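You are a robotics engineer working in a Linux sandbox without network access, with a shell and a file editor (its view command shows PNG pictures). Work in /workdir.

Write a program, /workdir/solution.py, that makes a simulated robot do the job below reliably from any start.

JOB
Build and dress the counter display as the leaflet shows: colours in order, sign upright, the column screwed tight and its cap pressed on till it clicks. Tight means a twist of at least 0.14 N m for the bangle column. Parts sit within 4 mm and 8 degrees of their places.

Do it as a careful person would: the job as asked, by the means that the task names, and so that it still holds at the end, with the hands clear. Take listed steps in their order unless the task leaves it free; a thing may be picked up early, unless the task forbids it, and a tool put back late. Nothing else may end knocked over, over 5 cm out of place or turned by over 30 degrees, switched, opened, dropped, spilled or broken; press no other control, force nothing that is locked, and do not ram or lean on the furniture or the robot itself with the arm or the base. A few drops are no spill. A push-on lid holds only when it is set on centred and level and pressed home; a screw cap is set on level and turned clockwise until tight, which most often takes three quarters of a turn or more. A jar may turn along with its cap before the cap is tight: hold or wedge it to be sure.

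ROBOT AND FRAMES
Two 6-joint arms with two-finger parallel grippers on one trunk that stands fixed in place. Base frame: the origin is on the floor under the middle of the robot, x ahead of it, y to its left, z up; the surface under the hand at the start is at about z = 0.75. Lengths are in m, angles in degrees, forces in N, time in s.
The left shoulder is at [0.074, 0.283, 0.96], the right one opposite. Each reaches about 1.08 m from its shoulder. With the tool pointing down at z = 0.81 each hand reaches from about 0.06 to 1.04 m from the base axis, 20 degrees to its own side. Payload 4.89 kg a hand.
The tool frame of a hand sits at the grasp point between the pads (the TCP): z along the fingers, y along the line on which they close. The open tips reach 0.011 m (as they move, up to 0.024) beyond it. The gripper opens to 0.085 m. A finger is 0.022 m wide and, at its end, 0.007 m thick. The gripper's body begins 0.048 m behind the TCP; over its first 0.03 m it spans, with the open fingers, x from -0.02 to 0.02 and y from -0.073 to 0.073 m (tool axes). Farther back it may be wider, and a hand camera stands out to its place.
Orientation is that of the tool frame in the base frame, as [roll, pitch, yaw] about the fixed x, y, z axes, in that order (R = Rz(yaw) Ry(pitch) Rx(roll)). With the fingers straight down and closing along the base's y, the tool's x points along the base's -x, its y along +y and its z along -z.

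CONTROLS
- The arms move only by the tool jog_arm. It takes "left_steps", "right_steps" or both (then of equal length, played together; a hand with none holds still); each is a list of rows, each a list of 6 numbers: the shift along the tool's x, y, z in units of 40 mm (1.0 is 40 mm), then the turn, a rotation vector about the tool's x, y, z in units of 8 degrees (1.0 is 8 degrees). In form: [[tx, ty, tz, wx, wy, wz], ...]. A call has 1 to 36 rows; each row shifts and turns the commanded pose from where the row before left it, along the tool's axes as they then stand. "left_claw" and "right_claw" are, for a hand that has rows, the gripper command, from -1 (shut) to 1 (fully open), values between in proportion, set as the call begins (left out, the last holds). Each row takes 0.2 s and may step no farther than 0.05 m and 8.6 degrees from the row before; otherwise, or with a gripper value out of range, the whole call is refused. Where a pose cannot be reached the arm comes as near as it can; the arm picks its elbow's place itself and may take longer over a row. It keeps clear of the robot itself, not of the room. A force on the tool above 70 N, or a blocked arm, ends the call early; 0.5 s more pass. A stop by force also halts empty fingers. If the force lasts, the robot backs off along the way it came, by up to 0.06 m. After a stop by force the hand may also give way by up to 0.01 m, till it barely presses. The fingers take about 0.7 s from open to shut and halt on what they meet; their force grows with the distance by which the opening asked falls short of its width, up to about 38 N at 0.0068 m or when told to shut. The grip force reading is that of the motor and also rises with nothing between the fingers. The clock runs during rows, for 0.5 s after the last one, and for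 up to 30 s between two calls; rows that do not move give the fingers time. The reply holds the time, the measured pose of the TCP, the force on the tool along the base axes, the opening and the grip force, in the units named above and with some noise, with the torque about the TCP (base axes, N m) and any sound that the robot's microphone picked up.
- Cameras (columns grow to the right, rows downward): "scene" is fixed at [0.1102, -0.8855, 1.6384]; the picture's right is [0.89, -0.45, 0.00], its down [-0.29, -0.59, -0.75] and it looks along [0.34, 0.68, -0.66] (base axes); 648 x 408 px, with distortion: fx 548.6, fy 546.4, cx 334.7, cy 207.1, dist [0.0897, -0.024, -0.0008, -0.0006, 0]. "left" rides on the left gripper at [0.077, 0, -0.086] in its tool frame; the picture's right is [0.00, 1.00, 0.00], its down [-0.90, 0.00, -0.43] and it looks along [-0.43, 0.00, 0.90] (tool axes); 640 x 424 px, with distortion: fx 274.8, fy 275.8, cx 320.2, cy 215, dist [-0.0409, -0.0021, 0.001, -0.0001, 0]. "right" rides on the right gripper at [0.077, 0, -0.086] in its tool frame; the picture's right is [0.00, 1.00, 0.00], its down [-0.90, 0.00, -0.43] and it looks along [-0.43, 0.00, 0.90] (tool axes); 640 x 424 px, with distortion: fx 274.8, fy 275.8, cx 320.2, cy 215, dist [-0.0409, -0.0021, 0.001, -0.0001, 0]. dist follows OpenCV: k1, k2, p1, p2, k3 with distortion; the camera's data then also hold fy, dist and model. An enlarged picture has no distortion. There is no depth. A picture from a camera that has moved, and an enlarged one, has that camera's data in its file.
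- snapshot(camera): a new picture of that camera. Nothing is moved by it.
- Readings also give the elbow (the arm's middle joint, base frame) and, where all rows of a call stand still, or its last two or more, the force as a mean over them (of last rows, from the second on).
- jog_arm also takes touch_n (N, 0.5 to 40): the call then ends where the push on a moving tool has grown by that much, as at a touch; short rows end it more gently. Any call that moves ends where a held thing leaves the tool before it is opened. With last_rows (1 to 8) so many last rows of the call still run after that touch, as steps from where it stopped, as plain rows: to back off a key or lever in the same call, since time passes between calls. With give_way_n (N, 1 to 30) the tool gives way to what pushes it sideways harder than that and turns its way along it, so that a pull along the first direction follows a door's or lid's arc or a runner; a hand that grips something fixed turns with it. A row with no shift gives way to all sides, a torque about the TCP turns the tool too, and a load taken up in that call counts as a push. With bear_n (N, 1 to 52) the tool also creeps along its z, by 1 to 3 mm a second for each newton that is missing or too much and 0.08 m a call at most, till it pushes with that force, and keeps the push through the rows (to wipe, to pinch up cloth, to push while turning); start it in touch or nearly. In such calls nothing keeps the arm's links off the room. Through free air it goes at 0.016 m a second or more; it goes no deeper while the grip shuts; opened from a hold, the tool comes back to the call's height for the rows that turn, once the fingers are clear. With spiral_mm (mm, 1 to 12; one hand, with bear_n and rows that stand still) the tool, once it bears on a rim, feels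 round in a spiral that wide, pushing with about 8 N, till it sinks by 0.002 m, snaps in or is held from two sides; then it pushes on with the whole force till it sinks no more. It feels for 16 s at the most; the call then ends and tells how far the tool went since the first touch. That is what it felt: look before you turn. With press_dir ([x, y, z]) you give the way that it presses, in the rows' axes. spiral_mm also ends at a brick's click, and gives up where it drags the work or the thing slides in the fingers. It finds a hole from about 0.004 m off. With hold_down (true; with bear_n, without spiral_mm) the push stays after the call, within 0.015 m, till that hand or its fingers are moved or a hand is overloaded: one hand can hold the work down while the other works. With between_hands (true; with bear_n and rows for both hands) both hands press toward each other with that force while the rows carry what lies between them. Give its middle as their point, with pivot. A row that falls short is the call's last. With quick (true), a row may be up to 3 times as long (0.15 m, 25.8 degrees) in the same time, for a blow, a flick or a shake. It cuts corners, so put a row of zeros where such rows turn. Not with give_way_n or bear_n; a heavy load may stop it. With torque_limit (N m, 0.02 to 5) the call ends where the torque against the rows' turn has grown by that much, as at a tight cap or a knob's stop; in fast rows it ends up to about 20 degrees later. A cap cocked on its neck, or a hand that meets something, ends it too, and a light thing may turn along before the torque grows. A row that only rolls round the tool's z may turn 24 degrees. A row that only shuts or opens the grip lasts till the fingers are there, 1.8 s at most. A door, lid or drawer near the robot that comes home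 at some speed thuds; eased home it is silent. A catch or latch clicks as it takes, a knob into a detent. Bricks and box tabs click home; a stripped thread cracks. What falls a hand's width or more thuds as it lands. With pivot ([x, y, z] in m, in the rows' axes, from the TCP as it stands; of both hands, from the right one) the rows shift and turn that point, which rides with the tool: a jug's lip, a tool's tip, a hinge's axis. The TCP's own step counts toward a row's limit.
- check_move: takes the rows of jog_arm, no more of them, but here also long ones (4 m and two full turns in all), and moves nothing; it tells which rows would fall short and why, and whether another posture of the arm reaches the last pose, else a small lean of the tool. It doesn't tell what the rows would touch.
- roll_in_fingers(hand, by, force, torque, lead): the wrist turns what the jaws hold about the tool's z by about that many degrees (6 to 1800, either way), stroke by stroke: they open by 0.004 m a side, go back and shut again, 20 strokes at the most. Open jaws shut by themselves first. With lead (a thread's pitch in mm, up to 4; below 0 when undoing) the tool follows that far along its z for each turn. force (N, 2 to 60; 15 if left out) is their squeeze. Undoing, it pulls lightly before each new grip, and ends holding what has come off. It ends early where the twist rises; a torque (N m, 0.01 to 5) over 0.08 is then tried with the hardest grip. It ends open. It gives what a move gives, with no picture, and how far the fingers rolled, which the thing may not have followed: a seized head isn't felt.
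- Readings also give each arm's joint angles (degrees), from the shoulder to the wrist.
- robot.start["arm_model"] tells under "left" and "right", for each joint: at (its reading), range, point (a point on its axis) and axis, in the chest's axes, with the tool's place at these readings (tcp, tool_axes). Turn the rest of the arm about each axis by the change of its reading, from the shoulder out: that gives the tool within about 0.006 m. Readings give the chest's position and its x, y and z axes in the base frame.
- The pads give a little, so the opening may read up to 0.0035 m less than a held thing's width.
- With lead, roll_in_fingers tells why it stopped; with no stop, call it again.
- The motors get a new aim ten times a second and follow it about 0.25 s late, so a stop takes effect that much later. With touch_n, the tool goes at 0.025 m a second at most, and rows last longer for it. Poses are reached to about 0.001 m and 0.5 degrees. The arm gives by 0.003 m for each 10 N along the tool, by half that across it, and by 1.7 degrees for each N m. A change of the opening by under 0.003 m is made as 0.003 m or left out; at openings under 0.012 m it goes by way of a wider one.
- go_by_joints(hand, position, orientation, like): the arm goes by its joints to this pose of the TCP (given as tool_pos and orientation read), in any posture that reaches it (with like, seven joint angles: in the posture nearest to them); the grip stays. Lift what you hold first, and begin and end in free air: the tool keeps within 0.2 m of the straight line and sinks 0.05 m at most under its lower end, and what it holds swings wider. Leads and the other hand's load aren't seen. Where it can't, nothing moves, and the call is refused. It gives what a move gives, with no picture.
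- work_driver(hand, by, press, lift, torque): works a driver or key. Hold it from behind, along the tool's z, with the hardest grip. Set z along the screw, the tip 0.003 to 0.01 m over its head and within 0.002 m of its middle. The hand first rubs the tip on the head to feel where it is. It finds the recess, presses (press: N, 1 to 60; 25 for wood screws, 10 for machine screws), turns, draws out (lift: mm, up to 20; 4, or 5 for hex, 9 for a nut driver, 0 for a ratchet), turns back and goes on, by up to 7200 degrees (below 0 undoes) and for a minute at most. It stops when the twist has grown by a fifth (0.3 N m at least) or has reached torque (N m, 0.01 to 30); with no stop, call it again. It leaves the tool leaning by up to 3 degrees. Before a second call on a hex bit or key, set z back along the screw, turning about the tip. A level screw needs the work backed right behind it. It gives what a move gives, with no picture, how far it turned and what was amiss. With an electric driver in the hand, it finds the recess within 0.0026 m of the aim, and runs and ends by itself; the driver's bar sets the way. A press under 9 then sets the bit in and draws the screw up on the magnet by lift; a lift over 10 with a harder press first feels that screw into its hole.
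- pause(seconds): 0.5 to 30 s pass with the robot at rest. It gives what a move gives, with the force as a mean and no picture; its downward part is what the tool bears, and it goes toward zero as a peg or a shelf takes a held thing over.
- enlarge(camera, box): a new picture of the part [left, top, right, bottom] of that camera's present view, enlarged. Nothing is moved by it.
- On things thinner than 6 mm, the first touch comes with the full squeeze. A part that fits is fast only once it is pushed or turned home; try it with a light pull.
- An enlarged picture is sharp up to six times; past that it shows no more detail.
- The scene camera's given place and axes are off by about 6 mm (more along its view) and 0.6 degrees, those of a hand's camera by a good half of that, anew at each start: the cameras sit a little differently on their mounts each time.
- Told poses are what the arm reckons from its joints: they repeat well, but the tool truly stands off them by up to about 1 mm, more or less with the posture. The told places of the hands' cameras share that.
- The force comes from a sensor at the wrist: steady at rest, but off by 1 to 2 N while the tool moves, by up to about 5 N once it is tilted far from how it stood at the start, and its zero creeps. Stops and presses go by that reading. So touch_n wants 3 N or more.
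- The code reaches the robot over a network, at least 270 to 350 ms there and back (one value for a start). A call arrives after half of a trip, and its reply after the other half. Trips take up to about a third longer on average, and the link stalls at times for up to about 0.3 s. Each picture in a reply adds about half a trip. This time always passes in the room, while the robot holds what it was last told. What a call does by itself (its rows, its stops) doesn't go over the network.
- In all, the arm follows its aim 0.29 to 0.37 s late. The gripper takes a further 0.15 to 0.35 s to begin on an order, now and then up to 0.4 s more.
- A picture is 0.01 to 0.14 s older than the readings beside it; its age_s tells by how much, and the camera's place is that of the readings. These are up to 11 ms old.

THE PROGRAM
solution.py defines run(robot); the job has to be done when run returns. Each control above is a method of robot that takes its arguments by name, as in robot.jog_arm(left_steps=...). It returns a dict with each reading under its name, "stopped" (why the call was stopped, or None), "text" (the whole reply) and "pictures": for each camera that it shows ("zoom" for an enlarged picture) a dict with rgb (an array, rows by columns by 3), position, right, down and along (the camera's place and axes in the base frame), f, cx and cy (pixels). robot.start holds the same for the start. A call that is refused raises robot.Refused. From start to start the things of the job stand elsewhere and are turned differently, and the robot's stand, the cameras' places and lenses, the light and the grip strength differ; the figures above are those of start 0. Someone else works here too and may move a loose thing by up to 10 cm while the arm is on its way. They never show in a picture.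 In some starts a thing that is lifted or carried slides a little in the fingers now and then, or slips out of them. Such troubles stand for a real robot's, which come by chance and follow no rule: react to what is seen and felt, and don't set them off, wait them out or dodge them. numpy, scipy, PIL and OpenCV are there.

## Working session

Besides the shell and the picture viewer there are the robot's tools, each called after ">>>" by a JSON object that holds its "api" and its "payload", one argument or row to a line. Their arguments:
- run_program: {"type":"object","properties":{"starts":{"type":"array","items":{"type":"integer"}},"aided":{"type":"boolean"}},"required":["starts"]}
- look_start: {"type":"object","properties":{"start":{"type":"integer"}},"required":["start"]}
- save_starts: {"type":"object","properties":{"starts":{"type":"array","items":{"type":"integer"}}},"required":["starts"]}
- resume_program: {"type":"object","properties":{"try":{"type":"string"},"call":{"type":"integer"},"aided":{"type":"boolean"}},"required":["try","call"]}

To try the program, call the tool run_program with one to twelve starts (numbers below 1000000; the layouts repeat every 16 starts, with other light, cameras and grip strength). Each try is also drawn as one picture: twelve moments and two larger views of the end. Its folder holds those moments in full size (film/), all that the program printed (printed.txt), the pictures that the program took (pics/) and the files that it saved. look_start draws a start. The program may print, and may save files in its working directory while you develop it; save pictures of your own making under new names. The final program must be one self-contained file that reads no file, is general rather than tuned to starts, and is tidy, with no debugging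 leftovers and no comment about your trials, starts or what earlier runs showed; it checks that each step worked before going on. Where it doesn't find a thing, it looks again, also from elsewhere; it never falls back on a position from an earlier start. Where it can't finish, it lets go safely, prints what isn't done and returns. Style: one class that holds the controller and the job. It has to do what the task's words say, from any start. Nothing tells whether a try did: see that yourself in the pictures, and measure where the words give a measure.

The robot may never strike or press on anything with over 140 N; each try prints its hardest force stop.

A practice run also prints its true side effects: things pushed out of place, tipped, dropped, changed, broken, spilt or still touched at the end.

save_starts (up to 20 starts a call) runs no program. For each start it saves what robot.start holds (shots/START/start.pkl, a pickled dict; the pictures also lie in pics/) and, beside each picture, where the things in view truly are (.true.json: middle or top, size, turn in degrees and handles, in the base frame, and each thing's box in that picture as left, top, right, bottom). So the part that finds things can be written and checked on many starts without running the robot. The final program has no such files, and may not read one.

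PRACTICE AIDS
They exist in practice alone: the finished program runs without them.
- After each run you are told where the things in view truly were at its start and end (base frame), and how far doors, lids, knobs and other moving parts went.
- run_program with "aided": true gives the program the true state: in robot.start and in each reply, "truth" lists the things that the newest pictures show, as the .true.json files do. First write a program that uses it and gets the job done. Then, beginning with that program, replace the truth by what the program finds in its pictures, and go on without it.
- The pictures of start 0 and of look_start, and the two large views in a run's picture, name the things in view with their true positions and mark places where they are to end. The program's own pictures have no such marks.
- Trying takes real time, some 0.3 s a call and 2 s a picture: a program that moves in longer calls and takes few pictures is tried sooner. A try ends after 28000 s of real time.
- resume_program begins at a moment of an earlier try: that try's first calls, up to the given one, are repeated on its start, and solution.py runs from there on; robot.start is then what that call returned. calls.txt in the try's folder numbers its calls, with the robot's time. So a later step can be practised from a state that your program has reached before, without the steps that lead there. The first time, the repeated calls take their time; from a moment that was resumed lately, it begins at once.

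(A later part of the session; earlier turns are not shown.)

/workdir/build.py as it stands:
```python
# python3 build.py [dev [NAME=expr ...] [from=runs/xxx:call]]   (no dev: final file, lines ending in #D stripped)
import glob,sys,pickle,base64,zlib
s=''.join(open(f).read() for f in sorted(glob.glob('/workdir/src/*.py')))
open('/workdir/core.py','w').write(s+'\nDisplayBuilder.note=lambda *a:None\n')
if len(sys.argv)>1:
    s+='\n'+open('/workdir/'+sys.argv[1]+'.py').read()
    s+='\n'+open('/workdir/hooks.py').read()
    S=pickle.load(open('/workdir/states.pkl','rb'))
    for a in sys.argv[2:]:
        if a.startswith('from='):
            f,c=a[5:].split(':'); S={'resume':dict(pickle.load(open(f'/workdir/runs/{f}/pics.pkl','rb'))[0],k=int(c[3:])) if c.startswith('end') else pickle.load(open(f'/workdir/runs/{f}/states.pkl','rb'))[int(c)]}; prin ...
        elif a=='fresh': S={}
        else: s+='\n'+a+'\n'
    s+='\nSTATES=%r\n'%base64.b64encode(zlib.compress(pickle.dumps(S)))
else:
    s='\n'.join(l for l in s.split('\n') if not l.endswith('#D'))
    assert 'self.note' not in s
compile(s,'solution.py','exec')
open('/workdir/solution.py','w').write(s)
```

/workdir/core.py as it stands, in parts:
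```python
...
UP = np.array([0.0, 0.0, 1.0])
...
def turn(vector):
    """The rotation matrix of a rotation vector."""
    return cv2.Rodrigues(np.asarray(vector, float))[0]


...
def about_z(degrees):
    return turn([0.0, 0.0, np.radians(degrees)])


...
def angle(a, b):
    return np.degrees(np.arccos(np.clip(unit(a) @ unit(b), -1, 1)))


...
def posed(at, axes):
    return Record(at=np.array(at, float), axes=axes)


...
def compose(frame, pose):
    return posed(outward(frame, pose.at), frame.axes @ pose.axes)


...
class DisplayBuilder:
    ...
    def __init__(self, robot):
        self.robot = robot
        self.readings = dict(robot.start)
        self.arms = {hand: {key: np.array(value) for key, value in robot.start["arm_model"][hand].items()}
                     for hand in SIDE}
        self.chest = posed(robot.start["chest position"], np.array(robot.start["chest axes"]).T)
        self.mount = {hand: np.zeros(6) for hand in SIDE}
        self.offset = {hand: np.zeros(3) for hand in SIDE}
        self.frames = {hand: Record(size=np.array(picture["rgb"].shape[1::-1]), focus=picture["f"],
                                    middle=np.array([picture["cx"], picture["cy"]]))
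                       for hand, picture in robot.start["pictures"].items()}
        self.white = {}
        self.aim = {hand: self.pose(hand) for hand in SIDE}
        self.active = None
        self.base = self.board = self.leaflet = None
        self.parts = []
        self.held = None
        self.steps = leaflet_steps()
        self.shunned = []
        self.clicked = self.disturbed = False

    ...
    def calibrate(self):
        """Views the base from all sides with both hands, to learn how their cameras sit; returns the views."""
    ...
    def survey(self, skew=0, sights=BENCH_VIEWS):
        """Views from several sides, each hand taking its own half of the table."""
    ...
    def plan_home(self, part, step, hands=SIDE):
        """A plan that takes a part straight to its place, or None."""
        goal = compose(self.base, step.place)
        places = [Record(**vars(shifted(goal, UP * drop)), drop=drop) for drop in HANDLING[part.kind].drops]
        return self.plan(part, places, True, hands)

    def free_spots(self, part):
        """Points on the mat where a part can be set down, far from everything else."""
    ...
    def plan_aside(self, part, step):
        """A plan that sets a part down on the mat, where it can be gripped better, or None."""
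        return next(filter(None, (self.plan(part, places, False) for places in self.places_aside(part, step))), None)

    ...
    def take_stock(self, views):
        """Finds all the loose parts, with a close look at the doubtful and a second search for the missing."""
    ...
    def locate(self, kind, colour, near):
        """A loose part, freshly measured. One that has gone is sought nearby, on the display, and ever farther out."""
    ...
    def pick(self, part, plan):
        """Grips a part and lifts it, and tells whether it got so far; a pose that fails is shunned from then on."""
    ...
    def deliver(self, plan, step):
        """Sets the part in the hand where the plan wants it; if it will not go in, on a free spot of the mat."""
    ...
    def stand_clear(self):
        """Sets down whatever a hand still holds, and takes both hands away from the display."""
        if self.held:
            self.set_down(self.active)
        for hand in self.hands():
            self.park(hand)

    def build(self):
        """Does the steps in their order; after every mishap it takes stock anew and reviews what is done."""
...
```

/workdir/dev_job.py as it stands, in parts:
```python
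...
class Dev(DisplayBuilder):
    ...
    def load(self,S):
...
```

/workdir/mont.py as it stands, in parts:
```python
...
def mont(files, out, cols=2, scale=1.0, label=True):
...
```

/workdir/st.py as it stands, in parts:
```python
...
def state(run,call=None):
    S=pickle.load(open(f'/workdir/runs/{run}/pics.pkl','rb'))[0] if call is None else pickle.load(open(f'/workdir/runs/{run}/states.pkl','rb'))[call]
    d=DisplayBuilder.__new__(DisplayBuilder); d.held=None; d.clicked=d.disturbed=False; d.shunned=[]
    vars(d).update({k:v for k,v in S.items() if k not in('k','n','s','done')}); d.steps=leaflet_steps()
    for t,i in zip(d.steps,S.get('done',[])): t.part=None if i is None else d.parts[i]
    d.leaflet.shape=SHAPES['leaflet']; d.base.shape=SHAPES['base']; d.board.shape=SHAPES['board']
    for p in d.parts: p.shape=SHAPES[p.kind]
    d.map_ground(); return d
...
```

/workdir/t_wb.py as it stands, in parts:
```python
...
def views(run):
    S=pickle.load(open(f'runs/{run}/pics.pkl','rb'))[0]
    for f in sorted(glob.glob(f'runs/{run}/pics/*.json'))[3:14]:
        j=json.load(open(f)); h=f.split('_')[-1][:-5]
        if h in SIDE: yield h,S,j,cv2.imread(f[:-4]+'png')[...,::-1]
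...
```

>>> {"api": "run_program", "payload": {
  "starts": [100,101,102,103,104,105]
}}

```text
start 100: the program ran to its end; ended at 1991 s after 779 calls; force stops 0; side effects: none; picture: runs/037_start100/film.png
truly, at the start (base frame, m): short ring post middle [0.615, 0.287, 0.79], turned -90.0 degrees; resin ring middle [0.33, 0.091, 0.755], turned 109.0 degrees; medium ring post middle [0.699, -0.136, 0.771], turned 93.0 degrees; resin ring middle [0.449, 0.341, 0.767], turned 178.0 degrees; tall ring post middle [0.508, 0.424, 0.762], turned -98.0 degrees; resin ring middle [0.351, 0.307, 0.767], turned 121.0 degrees; medium ring post middle [0.707, 0.265, 0.783], turned -94.0 degrees; resin ring middle [0.381, 0.186, 0.767], turned -135.0 degrees; short ring post middle [0.656, 0.283, 0.788], turned 34.0 degrees; resin ring middle [0.374, 0.357, 0.767], turned 52.0 degrees; sign holder middle [0.56, 0.32, 0.812], turned -90.0 degrees; sign holder middle [0.56, 0.26, 0.812], turned -90.0 degrees; display sign middle [0.395, 0.0, 0.794], turned -90.0 degrees; small resin bangle middle [0.332, -0.18, 0.765], turned -91.0 degrees; small resin bangle middle [0.439, -0.285, 0.769], turned 39.0 degrees; small resin bangle middle [0.546, -0.214, 0.769], turned 103.0 degrees
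truly, at the end (base frame, m): short ring post middle [0.505, 0.126, 0.796], turned -86.0 degrees; resin ring middle [0.504, 0.126, 0.801], turned 151.0 degrees; medium ring post middle [0.505, -0.006, 0.803], turned 76.0 degrees; resin ring middle [0.504, 0.081, 0.815], turned -143.0 degrees; tall ring post middle [0.505, 0.038, 0.81], turned 34.0 degrees; resin ring middle [0.504, 0.037, 0.829], turned 117.0 degrees; medium ring post middle [0.505, 0.082, 0.803], turned -47.0 degrees; resin ring middle [0.504, -0.007, 0.815], turned -96.0 degrees; short ring post middle [0.505, -0.05, 0.796], turned 18.0 degrees; resin ring middle [0.504, -0.051, 0.801], turned 14.0 degrees; sign holder middle [0.59, -0.04, 0.818], turned -90.0 degrees; sign holder middle [0.59, 0.115, 0.818], turned -90.0 degrees; display sign middle [0.59, 0.038, 0.876], turned -90.0 degrees; small resin bangle middle [0.551, -0.106, 0.789], turned -91.0 degrees; small resin bangle middle [0.551, -0.106, 0.803], turned 38.0 degrees; small resin bangle middle [0.55, -0.106, 0.817], turned 103.0 degrees
The display is built and dressed.

start 101: the program ran to its end; ended at 2196 s after 880 calls; force stops 0; side effects: none; picture: runs/037_start101/film.png
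truly, at the start (base frame, m): short ring post middle [0.626, 0.277, 0.776], turned 129.0 degrees; resin ring middle [0.308, 0.085, 0.767], turned -36.0 degrees; medium ring post middle [0.603, 0.036, 0.795], turned -119.0 degrees; resin ring middle [0.309, 0.143, 0.767], turned 146.0 degrees; tall ring post middle [0.371, 0.262, 0.802], turned 36.0 degrees; resin ring middle [0.506, 0.383, 0.763], turned -172.0 degrees; medium ring post middle [0.613, 0.22, 0.795], turned 177.0 degrees; resin ring middle [0.395, 0.385, 0.755], turned 16.0 degrees; short ring post middle [0.51, 0.201, 0.79], turned -90.0 degrees; resin ring middle [0.408, 0.199, 0.767], turned -112.0 degrees; sign holder middle [0.51, 0.32, 0.812], turned -90.0 degrees; sign holder middle [0.51, 0.26, 0.812], turned -90.0 degrees; display sign middle [0.345, 0.0, 0.794], turned -90.0 degrees; small resin bangle middle [0.42, -0.368, 0.769], turned -18.0 degrees; small resin bangle middle [0.375, -0.215, 0.769], turned -90.0 degrees; small resin bangle middle [0.32, -0.32, 0.769], turned -76.0 degrees
truly, at the end (base frame, m): short ring post middle [0.456, -0.05, 0.796], turned 85.0 degrees; resin ring middle [0.455, 0.126, 0.801], turned 11.0 degrees; medium ring post middle [0.455, 0.082, 0.803], turned 148.0 degrees; resin ring middle [0.455, 0.082, 0.815], turned -165.0 degrees; tall ring post middle [0.455, 0.038, 0.81], turned 74.0 degrees; resin ring middle [0.455, 0.038, 0.829], turned -163.0 degrees; medium ring post middle [0.456, -0.006, 0.803], turned -142.0 degrees; resin ring middle [0.456, -0.006, 0.815], turned -113.0 degrees; short ring post middle [0.455, 0.126, 0.796], turned -94.0 degrees; resin ring middle [0.455, -0.05, 0.801], turned -152.0 degrees; sign holder middle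 [0.541, -0.04, 0.818], turned -90.0 degrees; sign holder middle [0.541, 0.116, 0.818], turned -90.0 degrees; display sign middle [0.541, 0.037, 0.876], turned -90.0 degrees; small resin bangle middle [0.501, -0.105, 0.789], turned -31.0 degrees; small resin bangle middle [0.502, -0.106, 0.803], turned -90.0 degrees; small resin bangle middle [0.501, -0.106, 0.817], turned -71.0 degrees
The display is built and dressed.

start 102: the program ran to its end; ended at 1850 s after 735 calls; force stops 0; side effects: none; picture: runs/037_start102/film.png
truly, at the start (base frame, m): short ring post middle [0.691, 0.199, 0.761], turned 94.0 degrees; resin ring middle [0.525, 0.388, 0.767], turned 76.0 degrees; medium ring post middle [0.615, 0.251, 0.797], turned -90.0 degrees; resin ring middle [0.366, 0.4, 0.767], turned -15.0 degrees; tall ring post middle [0.442, 0.44, 0.79], turned -171.0 degrees; resin ring middle [0.433, 0.37, 0.767], turned 18.0 degrees; medium ring post middle [0.685, 0.292, 0.766], turned -29.0 degrees; resin ring middle [0.36, 0.339, 0.767], turned 173.0 degrees; short ring post middle [0.56, 0.251, 0.79], turned -90.0 degrees; resin ring middle [0.35, 0.121, 0.767], turned 160.0 degrees; sign holder middle [0.56, 0.37, 0.812], turned -90.0 degrees; sign holder middle [0.56, 0.31, 0.812], turned -90.0 degrees; display sign middle [0.395, 0.05, 0.794], turned -90.0 degrees; small resin bangle middle [0.515, -0.305, 0.769], turned 92.0 degrees; small resin bangle middle [0.368, -0.167, 0.769], turned -108.0 degrees; small resin bangle middle [0.335, -0.073, 0.766], turned -3.0 degrees
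truly, at the end (base frame, m): short ring post middle [0.504, 0.0, 0.796], turned -42.0 degrees; resin ring middle [0.505, 0.176, 0.801], turned 117.0 degrees; medium ring post middle [0.505, 0.132, 0.803], turned -49.0 degrees; resin ring middle [0.505, 0.131, 0.815], turned 49.0 degrees; tall ring post middle [0.505, 0.088, 0.81], turned -125.0 degrees; resin ring middle [0.505, 0.088, 0.829], turned 22.0 degrees; medium ring post middle [0.505, 0.044, 0.803], turned 101.0 degrees; resin ring middle [0.504, 0.044, 0.815], turned -142.0 degrees; short ring post middle [0.505, 0.176, 0.796], turned -96.0 degrees; resin ring middle [0.504, 0.0, 0.801], turned 122.0 degrees; sign holder middle [0.59, 0.01, 0.818], turned -90.0 degrees; sign holder middle [0.59, 0.166, 0.818], turned -90.0 degrees; display sign middle [0.59, 0.086, 0.876], turned -90.0 degrees; small resin bangle middle [0.55, -0.057, 0.789], turned 90.0 degrees; small resin bangle middle [0.549, -0.056, 0.803], turned -112.0 degrees; small resin bangle middle [0.55, -0.056, 0.817], turned -4.0 degrees
The display is built and dressed.

start 103: the program ran to its end; ended at 1798 s after 716 calls; force stops 0; side effects: none; picture: runs/037_start103/film.png
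truly, at the start (base frame, m): short ring post middle [0.807, 0.164, 0.788], turned -167.0 degrees; resin ring middle [0.561, 0.304, 0.767], turned -13.0 degrees; medium ring post middle [0.8, 0.225, 0.795], turned -107.0 degrees; resin ring middle [0.605, 0.258, 0.767], turned 48.0 degrees; tall ring post middle [0.58, 0.35, 0.802], turned 68.0 degrees; resin ring middle [0.47, 0.156, 0.755], turned 24.0 degrees; medium ring post middle [0.865, 0.278, 0.783], turned -153.0 degrees; resin ring middle [0.489, -0.082, 0.763], turned 114.0 degrees; short ring post middle [0.799, 0.091, 0.788], turned 11.0 degrees; resin ring middle [0.693, 0.385, 0.755], turned -88.0 degrees; sign holder middle [0.71, 0.32, 0.812], turned -90.0 degrees; sign holder middle [0.71, 0.26, 0.812], turned -90.0 degrees; display sign middle [0.545, 0.0, 0.794], turned -90.0 degrees; small resin bangle middle [0.5, -0.225, 0.769], turned 95.0 degrees; small resin bangle middle [0.575, -0.215, 0.769], turned -90.0 degrees; small resin bangle middle [0.517, -0.359, 0.769], turned 84.0 degrees
truly, at the end (base frame, m): short ring post middle [0.655, -0.05, 0.796], turned -146.0 degrees; resin ring middle [0.655, 0.126, 0.801], turned 32.0 degrees; medium ring post middle [0.656, 0.082, 0.803], turned -70.0 degrees; resin ring middle [0.655, 0.081, 0.815], turned 93.0 degrees; tall ring post middle [0.655, 0.037, 0.81], turned 110.0 degrees; resin ring middle [0.654, 0.037, 0.829], turned 27.0 degrees; medium ring post middle [0.655, -0.006, 0.803], turned -115.0 degrees; resin ring middle [0.654, -0.005, 0.815], turned 172.0 degrees; short ring post middle [0.656, 0.126, 0.796], turned -124.0 degrees; resin ring middle [0.655, -0.05, 0.801], turned -47.0 degrees; sign holder middle [0.74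, -0.041, 0.818], turned -90.0 degrees; sign holder middle [0.741, 0.115, 0.818], turned -90.0 degrees; display sign middle [0.741, 0.037, 0.876], turned -90.0 degrees; small resin bangle middle [0.701, -0.107, 0.789], turned 96.0 degrees; small resin bangle middle [0.701, -0.107, 0.803], turned -90.0 degrees; small resin bangle middle [0.7, -0.106, 0.817], turned 24.0 degrees
The display is built and dressed.

start 104: the program ran to its end; ended at 1907 s after 737 calls; force stops 0; side effects: none; picture: runs/037_start104/film.png
truly, at the start (base frame, m): short ring post middle [0.599, 0.013, 0.788], turned 76.0 degrees; resin ring middle [0.426, 0.233, 0.767], turned 176.0 degrees; medium ring post middle [0.657, 0.215, 0.783], turned 89.0 degrees; tall ring post middle [0.38, 0.102, 0.802], turned -157.0 degrees; resin ring middle [0.443, 0.315, 0.767], turned 23.0 degrees; medium ring post middle [0.635, 0.157, 0.766], turned 106.0 degrees; short ring post middle [0.62, 0.113, 0.776], turned -8.0 degrees; resin ring middle [0.362, 0.302, 0.767], turned -70.0 degrees; sign holder middle [0.51, 0.27, 0.812], turned -90.0 degrees; sign holder middle [0.51, 0.21, 0.812], turned -90.0 degrees; display sign middle [0.345, -0.05, 0.794], turned -90.0 degrees; small resin bangle middle [0.442, -0.367, 0.769], turned 123.0 degrees; small resin bangle middle [0.49, -0.257, 0.769], turned -155.0 degrees; small resin bangle middle [0.328, -0.423, 0.768], turned -86.0 degrees; small resin bangle middle [0.287, -0.303, 0.766], turned -72.0 degrees; bangle column middle [0.585, -0.267, 0.785], turned 41.0 degrees
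truly, at the end (base frame, m): short ring post middle [0.455, 0.076, 0.796], turned -145.0 degrees; resin ring middle [0.454, 0.076, 0.801], turned 124.0 degrees; medium ring post middle [0.454, -0.056, 0.803], turned 41.0 degrees; resin ring middle [0.454, 0.032, 0.815], turned 47.0 degrees; tall ring post middle [0.454, -0.012, 0.81], turned 165.0 degrees; resin ring middle [0.454, -0.013, 0.829], turned 16.0 degrees; medium ring post middle [0.455, 0.032, 0.803], turned 122.0 degrees; resin ring middle [0.454, -0.057, 0.815], turned -103.0 degrees; short ring post middle [0.455, -0.1, 0.796], turned 31.0 degrees; resin ring middle [0.454, -0.1, 0.801], turned -114.0 degrees; sign holder middle [0.539, -0.091, 0.818], turned -90.0 degrees; sign holder middle [0.539, 0.066, 0.818], turned -90.0 degrees; display sign middle [0.539, -0.011, 0.876], turned -90.0 degrees; small resin bangle middle [0.498, -0.157, 0.789], turned 121.0 degrees; small resin bangle middle [0.499, -0.156, 0.803], turned -153.0 degrees; small resin bangle middle [0.5, -0.157, 0.817], turned 3.0 degrees
The display is built and dressed.

start 105: the program ran to its end; ended at 1825 s after 728 calls; force stops 0; side effects: none; picture: runs/037_start105/film.png
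truly, at the start (base frame, m): short ring post middle [0.704, 0.098, 0.788], turned -95.0 degrees; resin ring middle [0.387, -0.008, 0.762], turned 86.0 degrees; medium ring post middle [0.72, -0.015, 0.783], turned -18.0 degrees; resin ring middle [0.567, 0.179, 0.767], turned 57.0 degrees; tall ring post middle [0.457, 0.212, 0.802], turned 150.0 degrees; resin ring middle [0.389, 0.238, 0.763], turned 56.0 degrees; medium ring post middle [0.665, 0.194, 0.797], turned -90.0 degrees; resin ring middle [0.536, 0.246, 0.767], turned 178.0 degrees; short ring post middle [0.712, 0.172, 0.788], turned -114.0 degrees; resin ring middle [0.721, 0.307, 0.763], turned -103.0 degrees; sign holder middle [0.61, 0.27, 0.812], turned -90.0 degrees; sign holder middle [0.61, 0.21, 0.812], turned -90.0 degrees; display sign middle [0.445, -0.05, 0.794], turned -90.0 degrees; small resin bangle middle [0.632, -0.385, 0.769], turned 141.0 degrees; small resin bangle middle [0.388, -0.157, 0.767], turned -170.0 degrees; small resin bangle middle [0.468, -0.319, 0.769], turned 81.0 degrees
truly, at the end (base frame, m): short ring post middle [0.555, 0.075, 0.796], turned -71.0 degrees; resin ring middle [0.554, 0.075, 0.801], turned 132.0 degrees; medium ring post middle [0.555, 0.031, 0.803], turned -33.0 degrees; resin ring middle [0.554, 0.03, 0.815], turned 106.0 degrees; tall ring post middle [0.554, -0.013, 0.81], turned -170.0 degrees; resin ring middle [0.554, -0.013, 0.829], turned 136.0 degrees; medium ring post middle [0.555, -0.056, 0.803], turned -49.0 degrees; resin ring middle [0.554, -0.057, 0.815], turned -138.0 degrees; short ring post middle [0.555, -0.1, 0.796], turned -124.0 degrees; resin ring middle [0.555, -0.101, 0.801], turned -155.0 degrees; sign holder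 middle [0.639, -0.091, 0.818], turned -90.0 degrees; sign holder middle [0.64, 0.065, 0.818], turned -90.0 degrees; display sign middle [0.64, -0.013, 0.876], turned -90.0 degrees; small resin bangle middle [0.6, -0.156, 0.789], turned 139.0 degrees; small resin bangle middle [0.6, -0.158, 0.803], turned -173.0 degrees; small resin bangle middle [0.599, -0.156, 0.817], turned 78.0 degrees
The display is built and dressed.
```

```bash
cd /workdir; ls runs/037_start100 runs/037_start100/film; head -c 1500 runs/037_start100/calls.txt
```

```text
runs/037_start100:
calls.txt
film
film.png
pics
printed.txt
solution.py

runs/037_start100/film:
00_0s.png
01_64s.png
02_108s.png
03_209s.png
04_335s.png
05_473s.png
06_724s.png
07_951s.png
08_1181s.png
09_1456s.png
10_1703s.png
11_1991s.png
1 2.8 s jog_arm
2 5.0 s jog_arm
3 5.2 s snapshot
4 8.5 s jog_arm
5 11.7 s jog_arm
6 12.0 s snapshot
7 15.9 s jog_arm
8 16.2 s snapshot
9 19.6 s jog_arm
10 19.9 s snapshot
11 26.9 s jog_arm
12 27.3 s snapshot
13 30.9 s jog_arm
14 31.2 s snapshot
15 34.9 s jog_arm
16 38.4 s jog_arm
17 38.7 s snapshot
18 42.5 s jog_arm
19 42.8 s snapshot
20 46.2 s jog_arm
21 46.6 s snapshot
22 53.6 s jog_arm
23 53.9 s snapshot
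24 57.6 s jog_arm
25 58.0 s snapshot
26 63.6 s jog_arm
27 63.9 s snapshot
28 66.7 s jog_arm
29 67.0 s snapshot
30 69.6 s jog_arm
31 69.9 s snapshot
32 72.6 s jog_arm
33 72.9 s snapshot
34 76.3 s jog_arm
35 76.6 s snapshot
36 79.2 s jog_arm
37 79.5 s snapshot
38 85.8 s jog_arm
39 86.1 s snapshot
40 89.2 s jog_arm
41 89.5 s snapshot
42 92.9 s jog_arm
43 93.2 s snapshot
44 96.0 s jog_arm
45 96.3 s snapshot
46 101.8 s jog_arm
47 104.7 s jog_arm
48 105.0 s snapshot
49 107.8 s jog_arm
50 108.1 s snapshot
51 110.8 s jog_arm
52 111.1 s snapshot
53 113.7 s jog_arm
54 114.0 s snapshot
55 117.5 s jog_arm
56 117.8 s snapshot
57 120.4 s jog_arm
58 120.7 s snapshot
59 127.0 s jog_arm
60 127.3 s snapshot
61 130.3 s jog_arm
62 130.6 s snapshot
63 134.1 s jog_arm
64 135.7 s jog_arm
65 136.0 s snapshot
66 139.0 s jog_arm
67 139.3 s snapshot
68 174.6 s jog_arm
69 178.3 s jog_arm
70 178.6 s enlarge
71 183.8 s jog_arm
72 184.2 s enlarge
73 187.6 s jog_arm
74 190.6 s jog_arm
75 190.9 s enlarge
76 195.5 s jog_arm
77 195.8 s enlarge
78 200.2 s jog_arm
79 200.6 s enlarge
80 204.4 s jog_arm
81 204.
```

View /workdir/runs/037_start100/film.png

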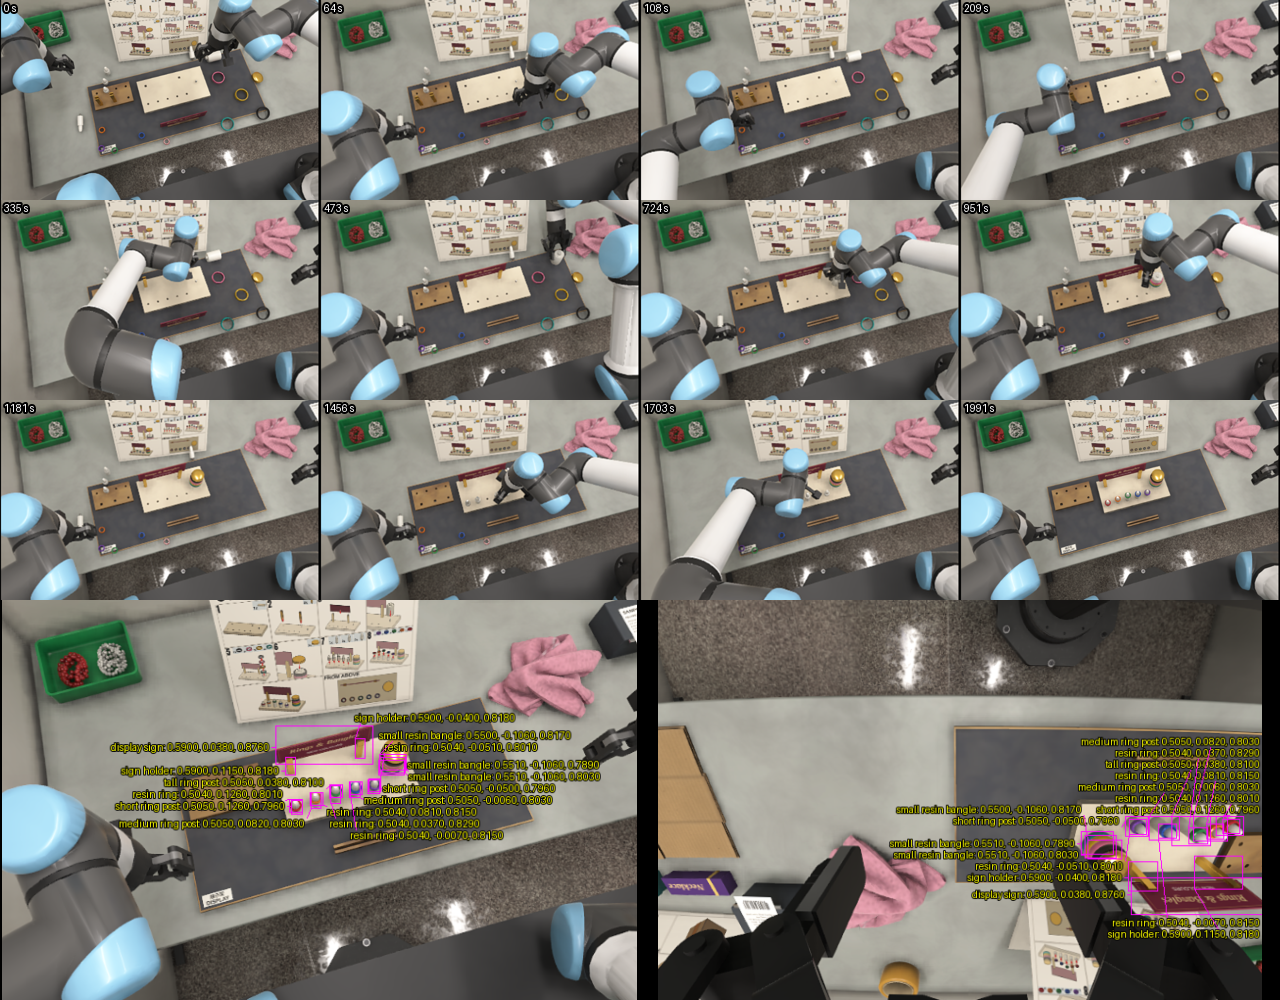

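```bash
cd /workdir; ls runs/037_start100/pics | wc -l; ls runs/037_start100/pics | tail -20; cat mont.py; python3 -c "
from PIL import Image; print(Image.open('runs/037_start100/film/11_1991s.png').size)"
```

```text
488
820_zoom.json
820_zoom.png
822_zoom.json
822_zoom.png
824_zoom.json
824_zoom.png
826_zoom.json
826_zoom.png
828_zoom.json
828_zoom.png
830_zoom.json
830_zoom.png
832_zoom.json
832_zoom.png
834_zoom.json
834_zoom.png
836_zoom.json
836_zoom.png
838_zoom.json
838_zoom.png
import sys, cv2, numpy as np
def mont(files, out, cols=2, scale=1.0, label=True):
    ims=[cv2.imread(f) if isinstance(f,str) else f for f in files]
    h=max(i.shape[0] for i in ims); w=max(i.shape[1] for i in ims)
    rows=(len(ims)+cols-1)//cols
    M=np.zeros((rows*h,cols*w,3),np.uint8)
    for k,i in enumerate(ims):
        r,c=divmod(k,cols); M[r*h:r*h+i.shape[0],c*w:c*w+i.shape[1]]=i
        if label and isinstance(files[k],str): cv2.putText(M,files[k][-34:],(c*w+3,r*h+14),0,0.45,(0,255,255),1)
    if scale!=1: M=cv2.resize(M,None,fx=scale,fy=scale,interpolation=cv2.INTER_CUBIC if scale>1 else cv2.INTER_AREA)
    cv2.imwrite(out,M)
if __name__=='__main__':
    mont(sys.argv[4:],sys.argv[1],int(sys.argv[2]),float(sys.argv[3]))
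(640, 400)
```

```bash
cd /workdir; cat > endpics.py <<'E'
# endpics.py NNN : for each start, the last hand pictures that show the column and the sign from the side, and the last film frame
import sys,glob,json,cv2,numpy as np
from mont import mont
BX={}
I=[]
for r in sorted(glob.glob(f'/workdir/runs/{sys.argv[1]}_start*')):
    s=int(r.split('start')[1]); T=json.load(open(glob.glob(f'/workdir/shots/{s%16}/pics/*scene*.true.json')[0]))
    T=T if isinstance(T,list) else T.get('things',T)
    F=sorted(glob.glob(r+'/pics/*.json'),key=lambda f:int(f.split('/')[-1].split('_')[0]))
    sg=[t for f in glob.glob(f'/workdir/shots/{s%16}/pics/*.true.json') for t in (lambda x:x if isinstance(x,list) else x['things'])(json.load(open(f))) if t['name']=='display sign'][0]
    B=np.array(sg['centre'])*[1,1,0]+[0.15,0,0.782]
    for off,size in (((5,-107,45),0.14),((-10,37,55),0.27)):
        P=B+np.array(off)*1e-3; best=None
        for f in F[-75:]:
            J=json.load(open(f)); q=np.array([J['right'],J['down'],J['along']])@(P-J['position']); u=q[:2]/q[2]*J['f']+[J['cx'],J['cy']]
            half=size/2/q[2]*J['f']; img=None
            m=min(u[0],640-u[0],u[1],424-u[1])/half
            d=(P-J['position'])/np.linalg.norm(P-J['position'])
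            sc=min(m,0.7)*3+np.hypot(*d[:2])*1.5+(d[0] if size>0.2 else 0)+F.index(f)/len(F)*3
            if q[2]>0 and (best is None or sc>best[0]): best=(sc,f,u,half)
        _,f,u,half=best; z=160/half
        i=cv2.warpAffine(cv2.imread(f[:-5]+'.png'),np.array([[z,0,160-z*u[0]],[0,z,160-z*u[1]]]),(320,320),flags=cv2.INTER_CUBIC)[::-1,::-1].copy()
        cv2.putText(i,f"{s} {f.split('/')[-1][:-5]}",(3,14),0,.5,(0,255,255),1); I.append(i)
mont(I,'/workdir/v/a.png',4,1)
E
python3 endpics.py 037
```

```text
(no output)
```

View /workdir/v/a.png

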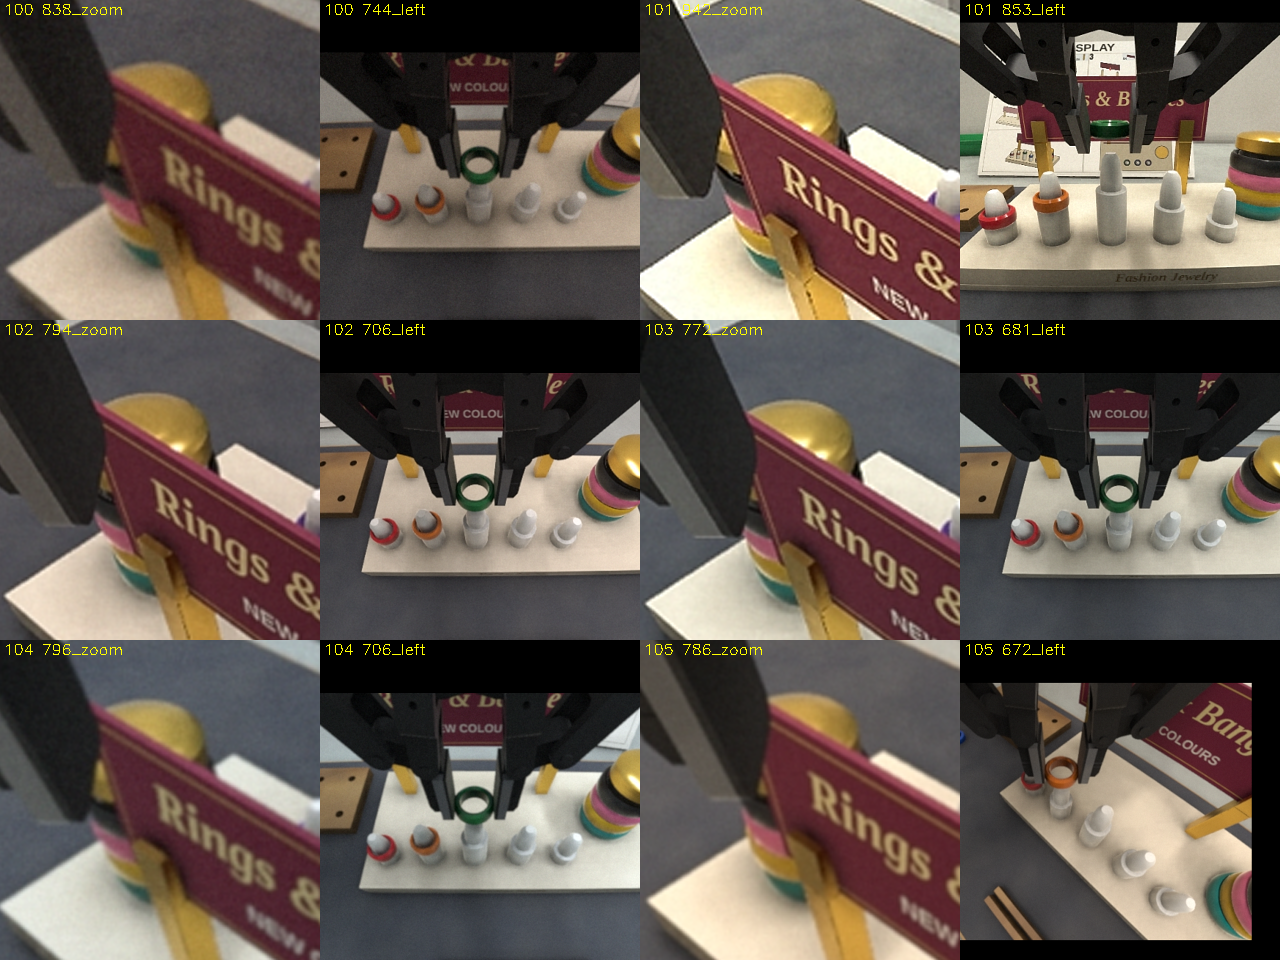

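```bash
cd /workdir; cat hooks.py | head -60; cat tr.sh; for r in 030_start32 030_start33 030_start34 030_start35 030_start36 030_start37; do ./tr.sh $r '==== step (8|9|14|15) ' 60 | tr '\n' ' '; echo; done
```

```text
def tsign(d,r,hand):
    rep=r.snapshot(camera=hand); t=[t for t in rep['truth'] if t['name']=='display sign']
    return t and (t[0]['centre'],t[0]['tilt'],t[0]['yaw'])
def probe_edge(d,r):
    part=[p for p in d.parts if p.kind=='sign'][0]; d.inspect(part); W=SHAPES['sign'].size[2]
    for _ in range(4):
        print('sign',part.at,part.axes[:,0],r.n)
        if abs(part.axes[2,0])>0.99 and d.plan_edges(part): break
        d.drag(part); d.inspect(part)
    for k,(pre,load,short,off) in enumerate([(7,3,10,0),(7,3,10,1.5),(7,3,2,0),(7,3,2,-1.5),(7,8,10,0),(7,8,10,1.5),(7,8,2,0),(7,8,2,-1.5),(12,3,10,0),(12,3,10,2),(12,3,2,0),(12,3,2,-2)]):
        plan=d.plan_edges(part)
        if not plan: print('no plan'); return
        hand=plan.hand; tool=shifted(plan.pick.tool,plan.pick.tool.axes[:,1]*off*MM)
        d.travel(hand,backed(tool,0.02),W+pre*MM); d.feel(hand,backed(tool,-0.008),load)
        z0=d.pose(hand).at[2]-tool.at[2]; f0=d.readings[hand+'_force'][2]; w0=d.opening(hand)
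        d.set_fingers(hand,W-short*MM); w1=d.opening(hand); f1=d.readings[hand+'_force']; g=d.readings[hand+'_gripper_force']
        a=d.aim[hand]; d.feel(hand,shifted(a,UP*0.015),25); w2=d.opening(hand); t=tsign(d,r,hand)
        print((pre,load,short,off),hand,'z0 %.1f f0 %.1f w0 %.1f'%(z0*1e3,f0,w0*1e3),'w %.1f'%(w1*1e3),f1,g,'lifted w %.1f'%(w2*1e3),t)
        d.feel(hand,tool,4); d.set_fingers(hand,W+0.012); d.move(hand,backed(tool,0.04),0.008)
        t=tsign(d,r,hand)
        if not t or np.linalg.norm(np.array(t[0])-part.at)>0.001: d.inspect(part)
#!/bin/bash
# tr.sh run [pattern]: notes of a run
grep '>>' /workdir/runs/$1/trace.txt | sed 's/   >> //; s/ None//; s/  */ /g' | grep -E "${2:-.}" | cut -c1-${3:-170}
==== step 8 cap gold call 370 ==== step 9 short post white call 407 ==== step 14 ring red call 555 ==== step 15 ring orange call 580 
==== step 8 cap gold call 411 ==== step 9 short post white call 452 ==== step 14 ring red call 589 ==== step 15 ring orange call 614 
==== step 8 cap gold call 403 ==== step 9 short post white call 439 ==== step 14 ring red call 573 ==== step 15 ring orange call 598 
==== step 8 cap gold call 374 ==== step 9 short post white call 414 ==== step 14 ring red call 577 ==== step 15 ring orange call 604 
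==== step 8 cap gold call 479 ==== step 9 short post white call 517 ==== step 14 ring red call 666 ==== step 15 ring orange call 691 
==== step 8 cap gold call 382 ==== step 9 short post white call 424 ==== step 14 ring red call 592 ==== step 15 ring orange call 617 
```

```bash
cd /workdir; cat > hooks.py <<'E'
def flipcap(d,r):
    d.take_stock(d.calibrate()+d.survey()); step=d.steps[8]
    for _ in range(4):
        cap=d.locate('cap','gold',d.base.at); tilt=angle(cap.axes[:,2],UP); d.say('CHAOS cap tilt',round(tilt))
        if tilt>140: break
        goal=100 if tilt<45 else 170
        places=[posed(spot-UP*(cap.shape.skin@axes[2]).min(),axes) for spot in d.free_spots(cap) for axes in [about_z(y)@turn([0,np.radians(goal),0]) for y in range(0,360,45)]]
        plan=d.plan(cap,places,False)
        if not plan: d.say('CHAOS no flip plan'); break
        if d.pick(cap,plan): d.deliver(plan,step)
    d.disturbed=False; d.resumed=True; d.build(); d.say('==== end - - call',r.n); d.stand_clear(); print('DONE')
E
export OMP_NUM_THREADS=1 OPENBLAS_NUM_THREADS=1; cat > t_flip.py <<'E'
from st import *
for run,call in (('030_start32',370),('030_start33',411),('030_start34',403),('030_start35',374)):
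    d=state(run,call); cap=[p for p in d.parts if p.kind=='cap'][0]; st=d.steps[8]
    def at(spot,tilt,y): 
        axes=about_z(y)@turn([0,np.radians(tilt),0]); return posed(spot-UP*(cap.shape.skin@axes[2]).min(),axes)
    pl=d.plan(cap,[at(s,100,y) for s in d.free_spots(cap) for y in range(0,360,45)],False); print(run,'to100',pl and (pl.grip.lean,round(pl.cost,1)))
    spot=d.free_spots(cap)[0]
    for tilt in (180,160,90,40):
        vars(cap).update(vars(at(spot,tilt,30))); t=time.time(); pl=d.plan_home(cap,st) or d.plan_aside(cap,st)
        print('  from',tilt,pl and (pl.final,pl.grip.lean,round(pl.cost,1),round(angle(compose(pl.put.tool,pl.grip).axes[:,2],UP))),round(time.time()-t))
E
python3 t_flip.py
```

```text
030_start32 to100 (45, np.float64(4.0))
  from 180 (False, 135, np.float64(3.9), 90) 24
  from 160 (False, 105, np.float64(3.4), 90) 31
  from 90 (False, 45, np.float64(3.8), 0) 17
  from 40 (True, 0, np.float64(1.0), 0) 0
030_start33 to100 (45, np.float64(2.5))
  from 180 (False, 135, np.float64(3.9), 90) 27
  from 160 (False, 120, np.float64(3.6), 90) 27
  from 90 (False, 45, np.float64(4.2), 0) 20
  from 40 (True, 0, np.float64(1.0), 0) 0
030_start34 to100 (45, np.float64(2.4))
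  from 180 (False, 135, np.float64(3.9), 90) 30
  from 160 (False, 105, np.float64(3.3), 90) 22
  from 90 (False, 45, np.float64(3.8), 0) 19
  from 40 (True, 0, np.float64(1.0), 0) 0
030_start35 to100 (45, np.float64(3.4))
  from 180 (False, 135, np.float64(3.9), 90) 28
  from 160 (False, 105, np.float64(3.5), 90) 26
  from 90 (False, 45, np.float64(4.1), 0) 12
  from 40 (True, 0, np.float64(1.0), 0) 0
```

```bash
cd /workdir; python3 build.py dev_job fresh VERBOSE=False "HOOK='flipcap'" 'CHAOS=dict(holder=.2,sign=.5,column=.3,bangle=.3,post=.25,ring=.4)'
```

```text
(no output)
```

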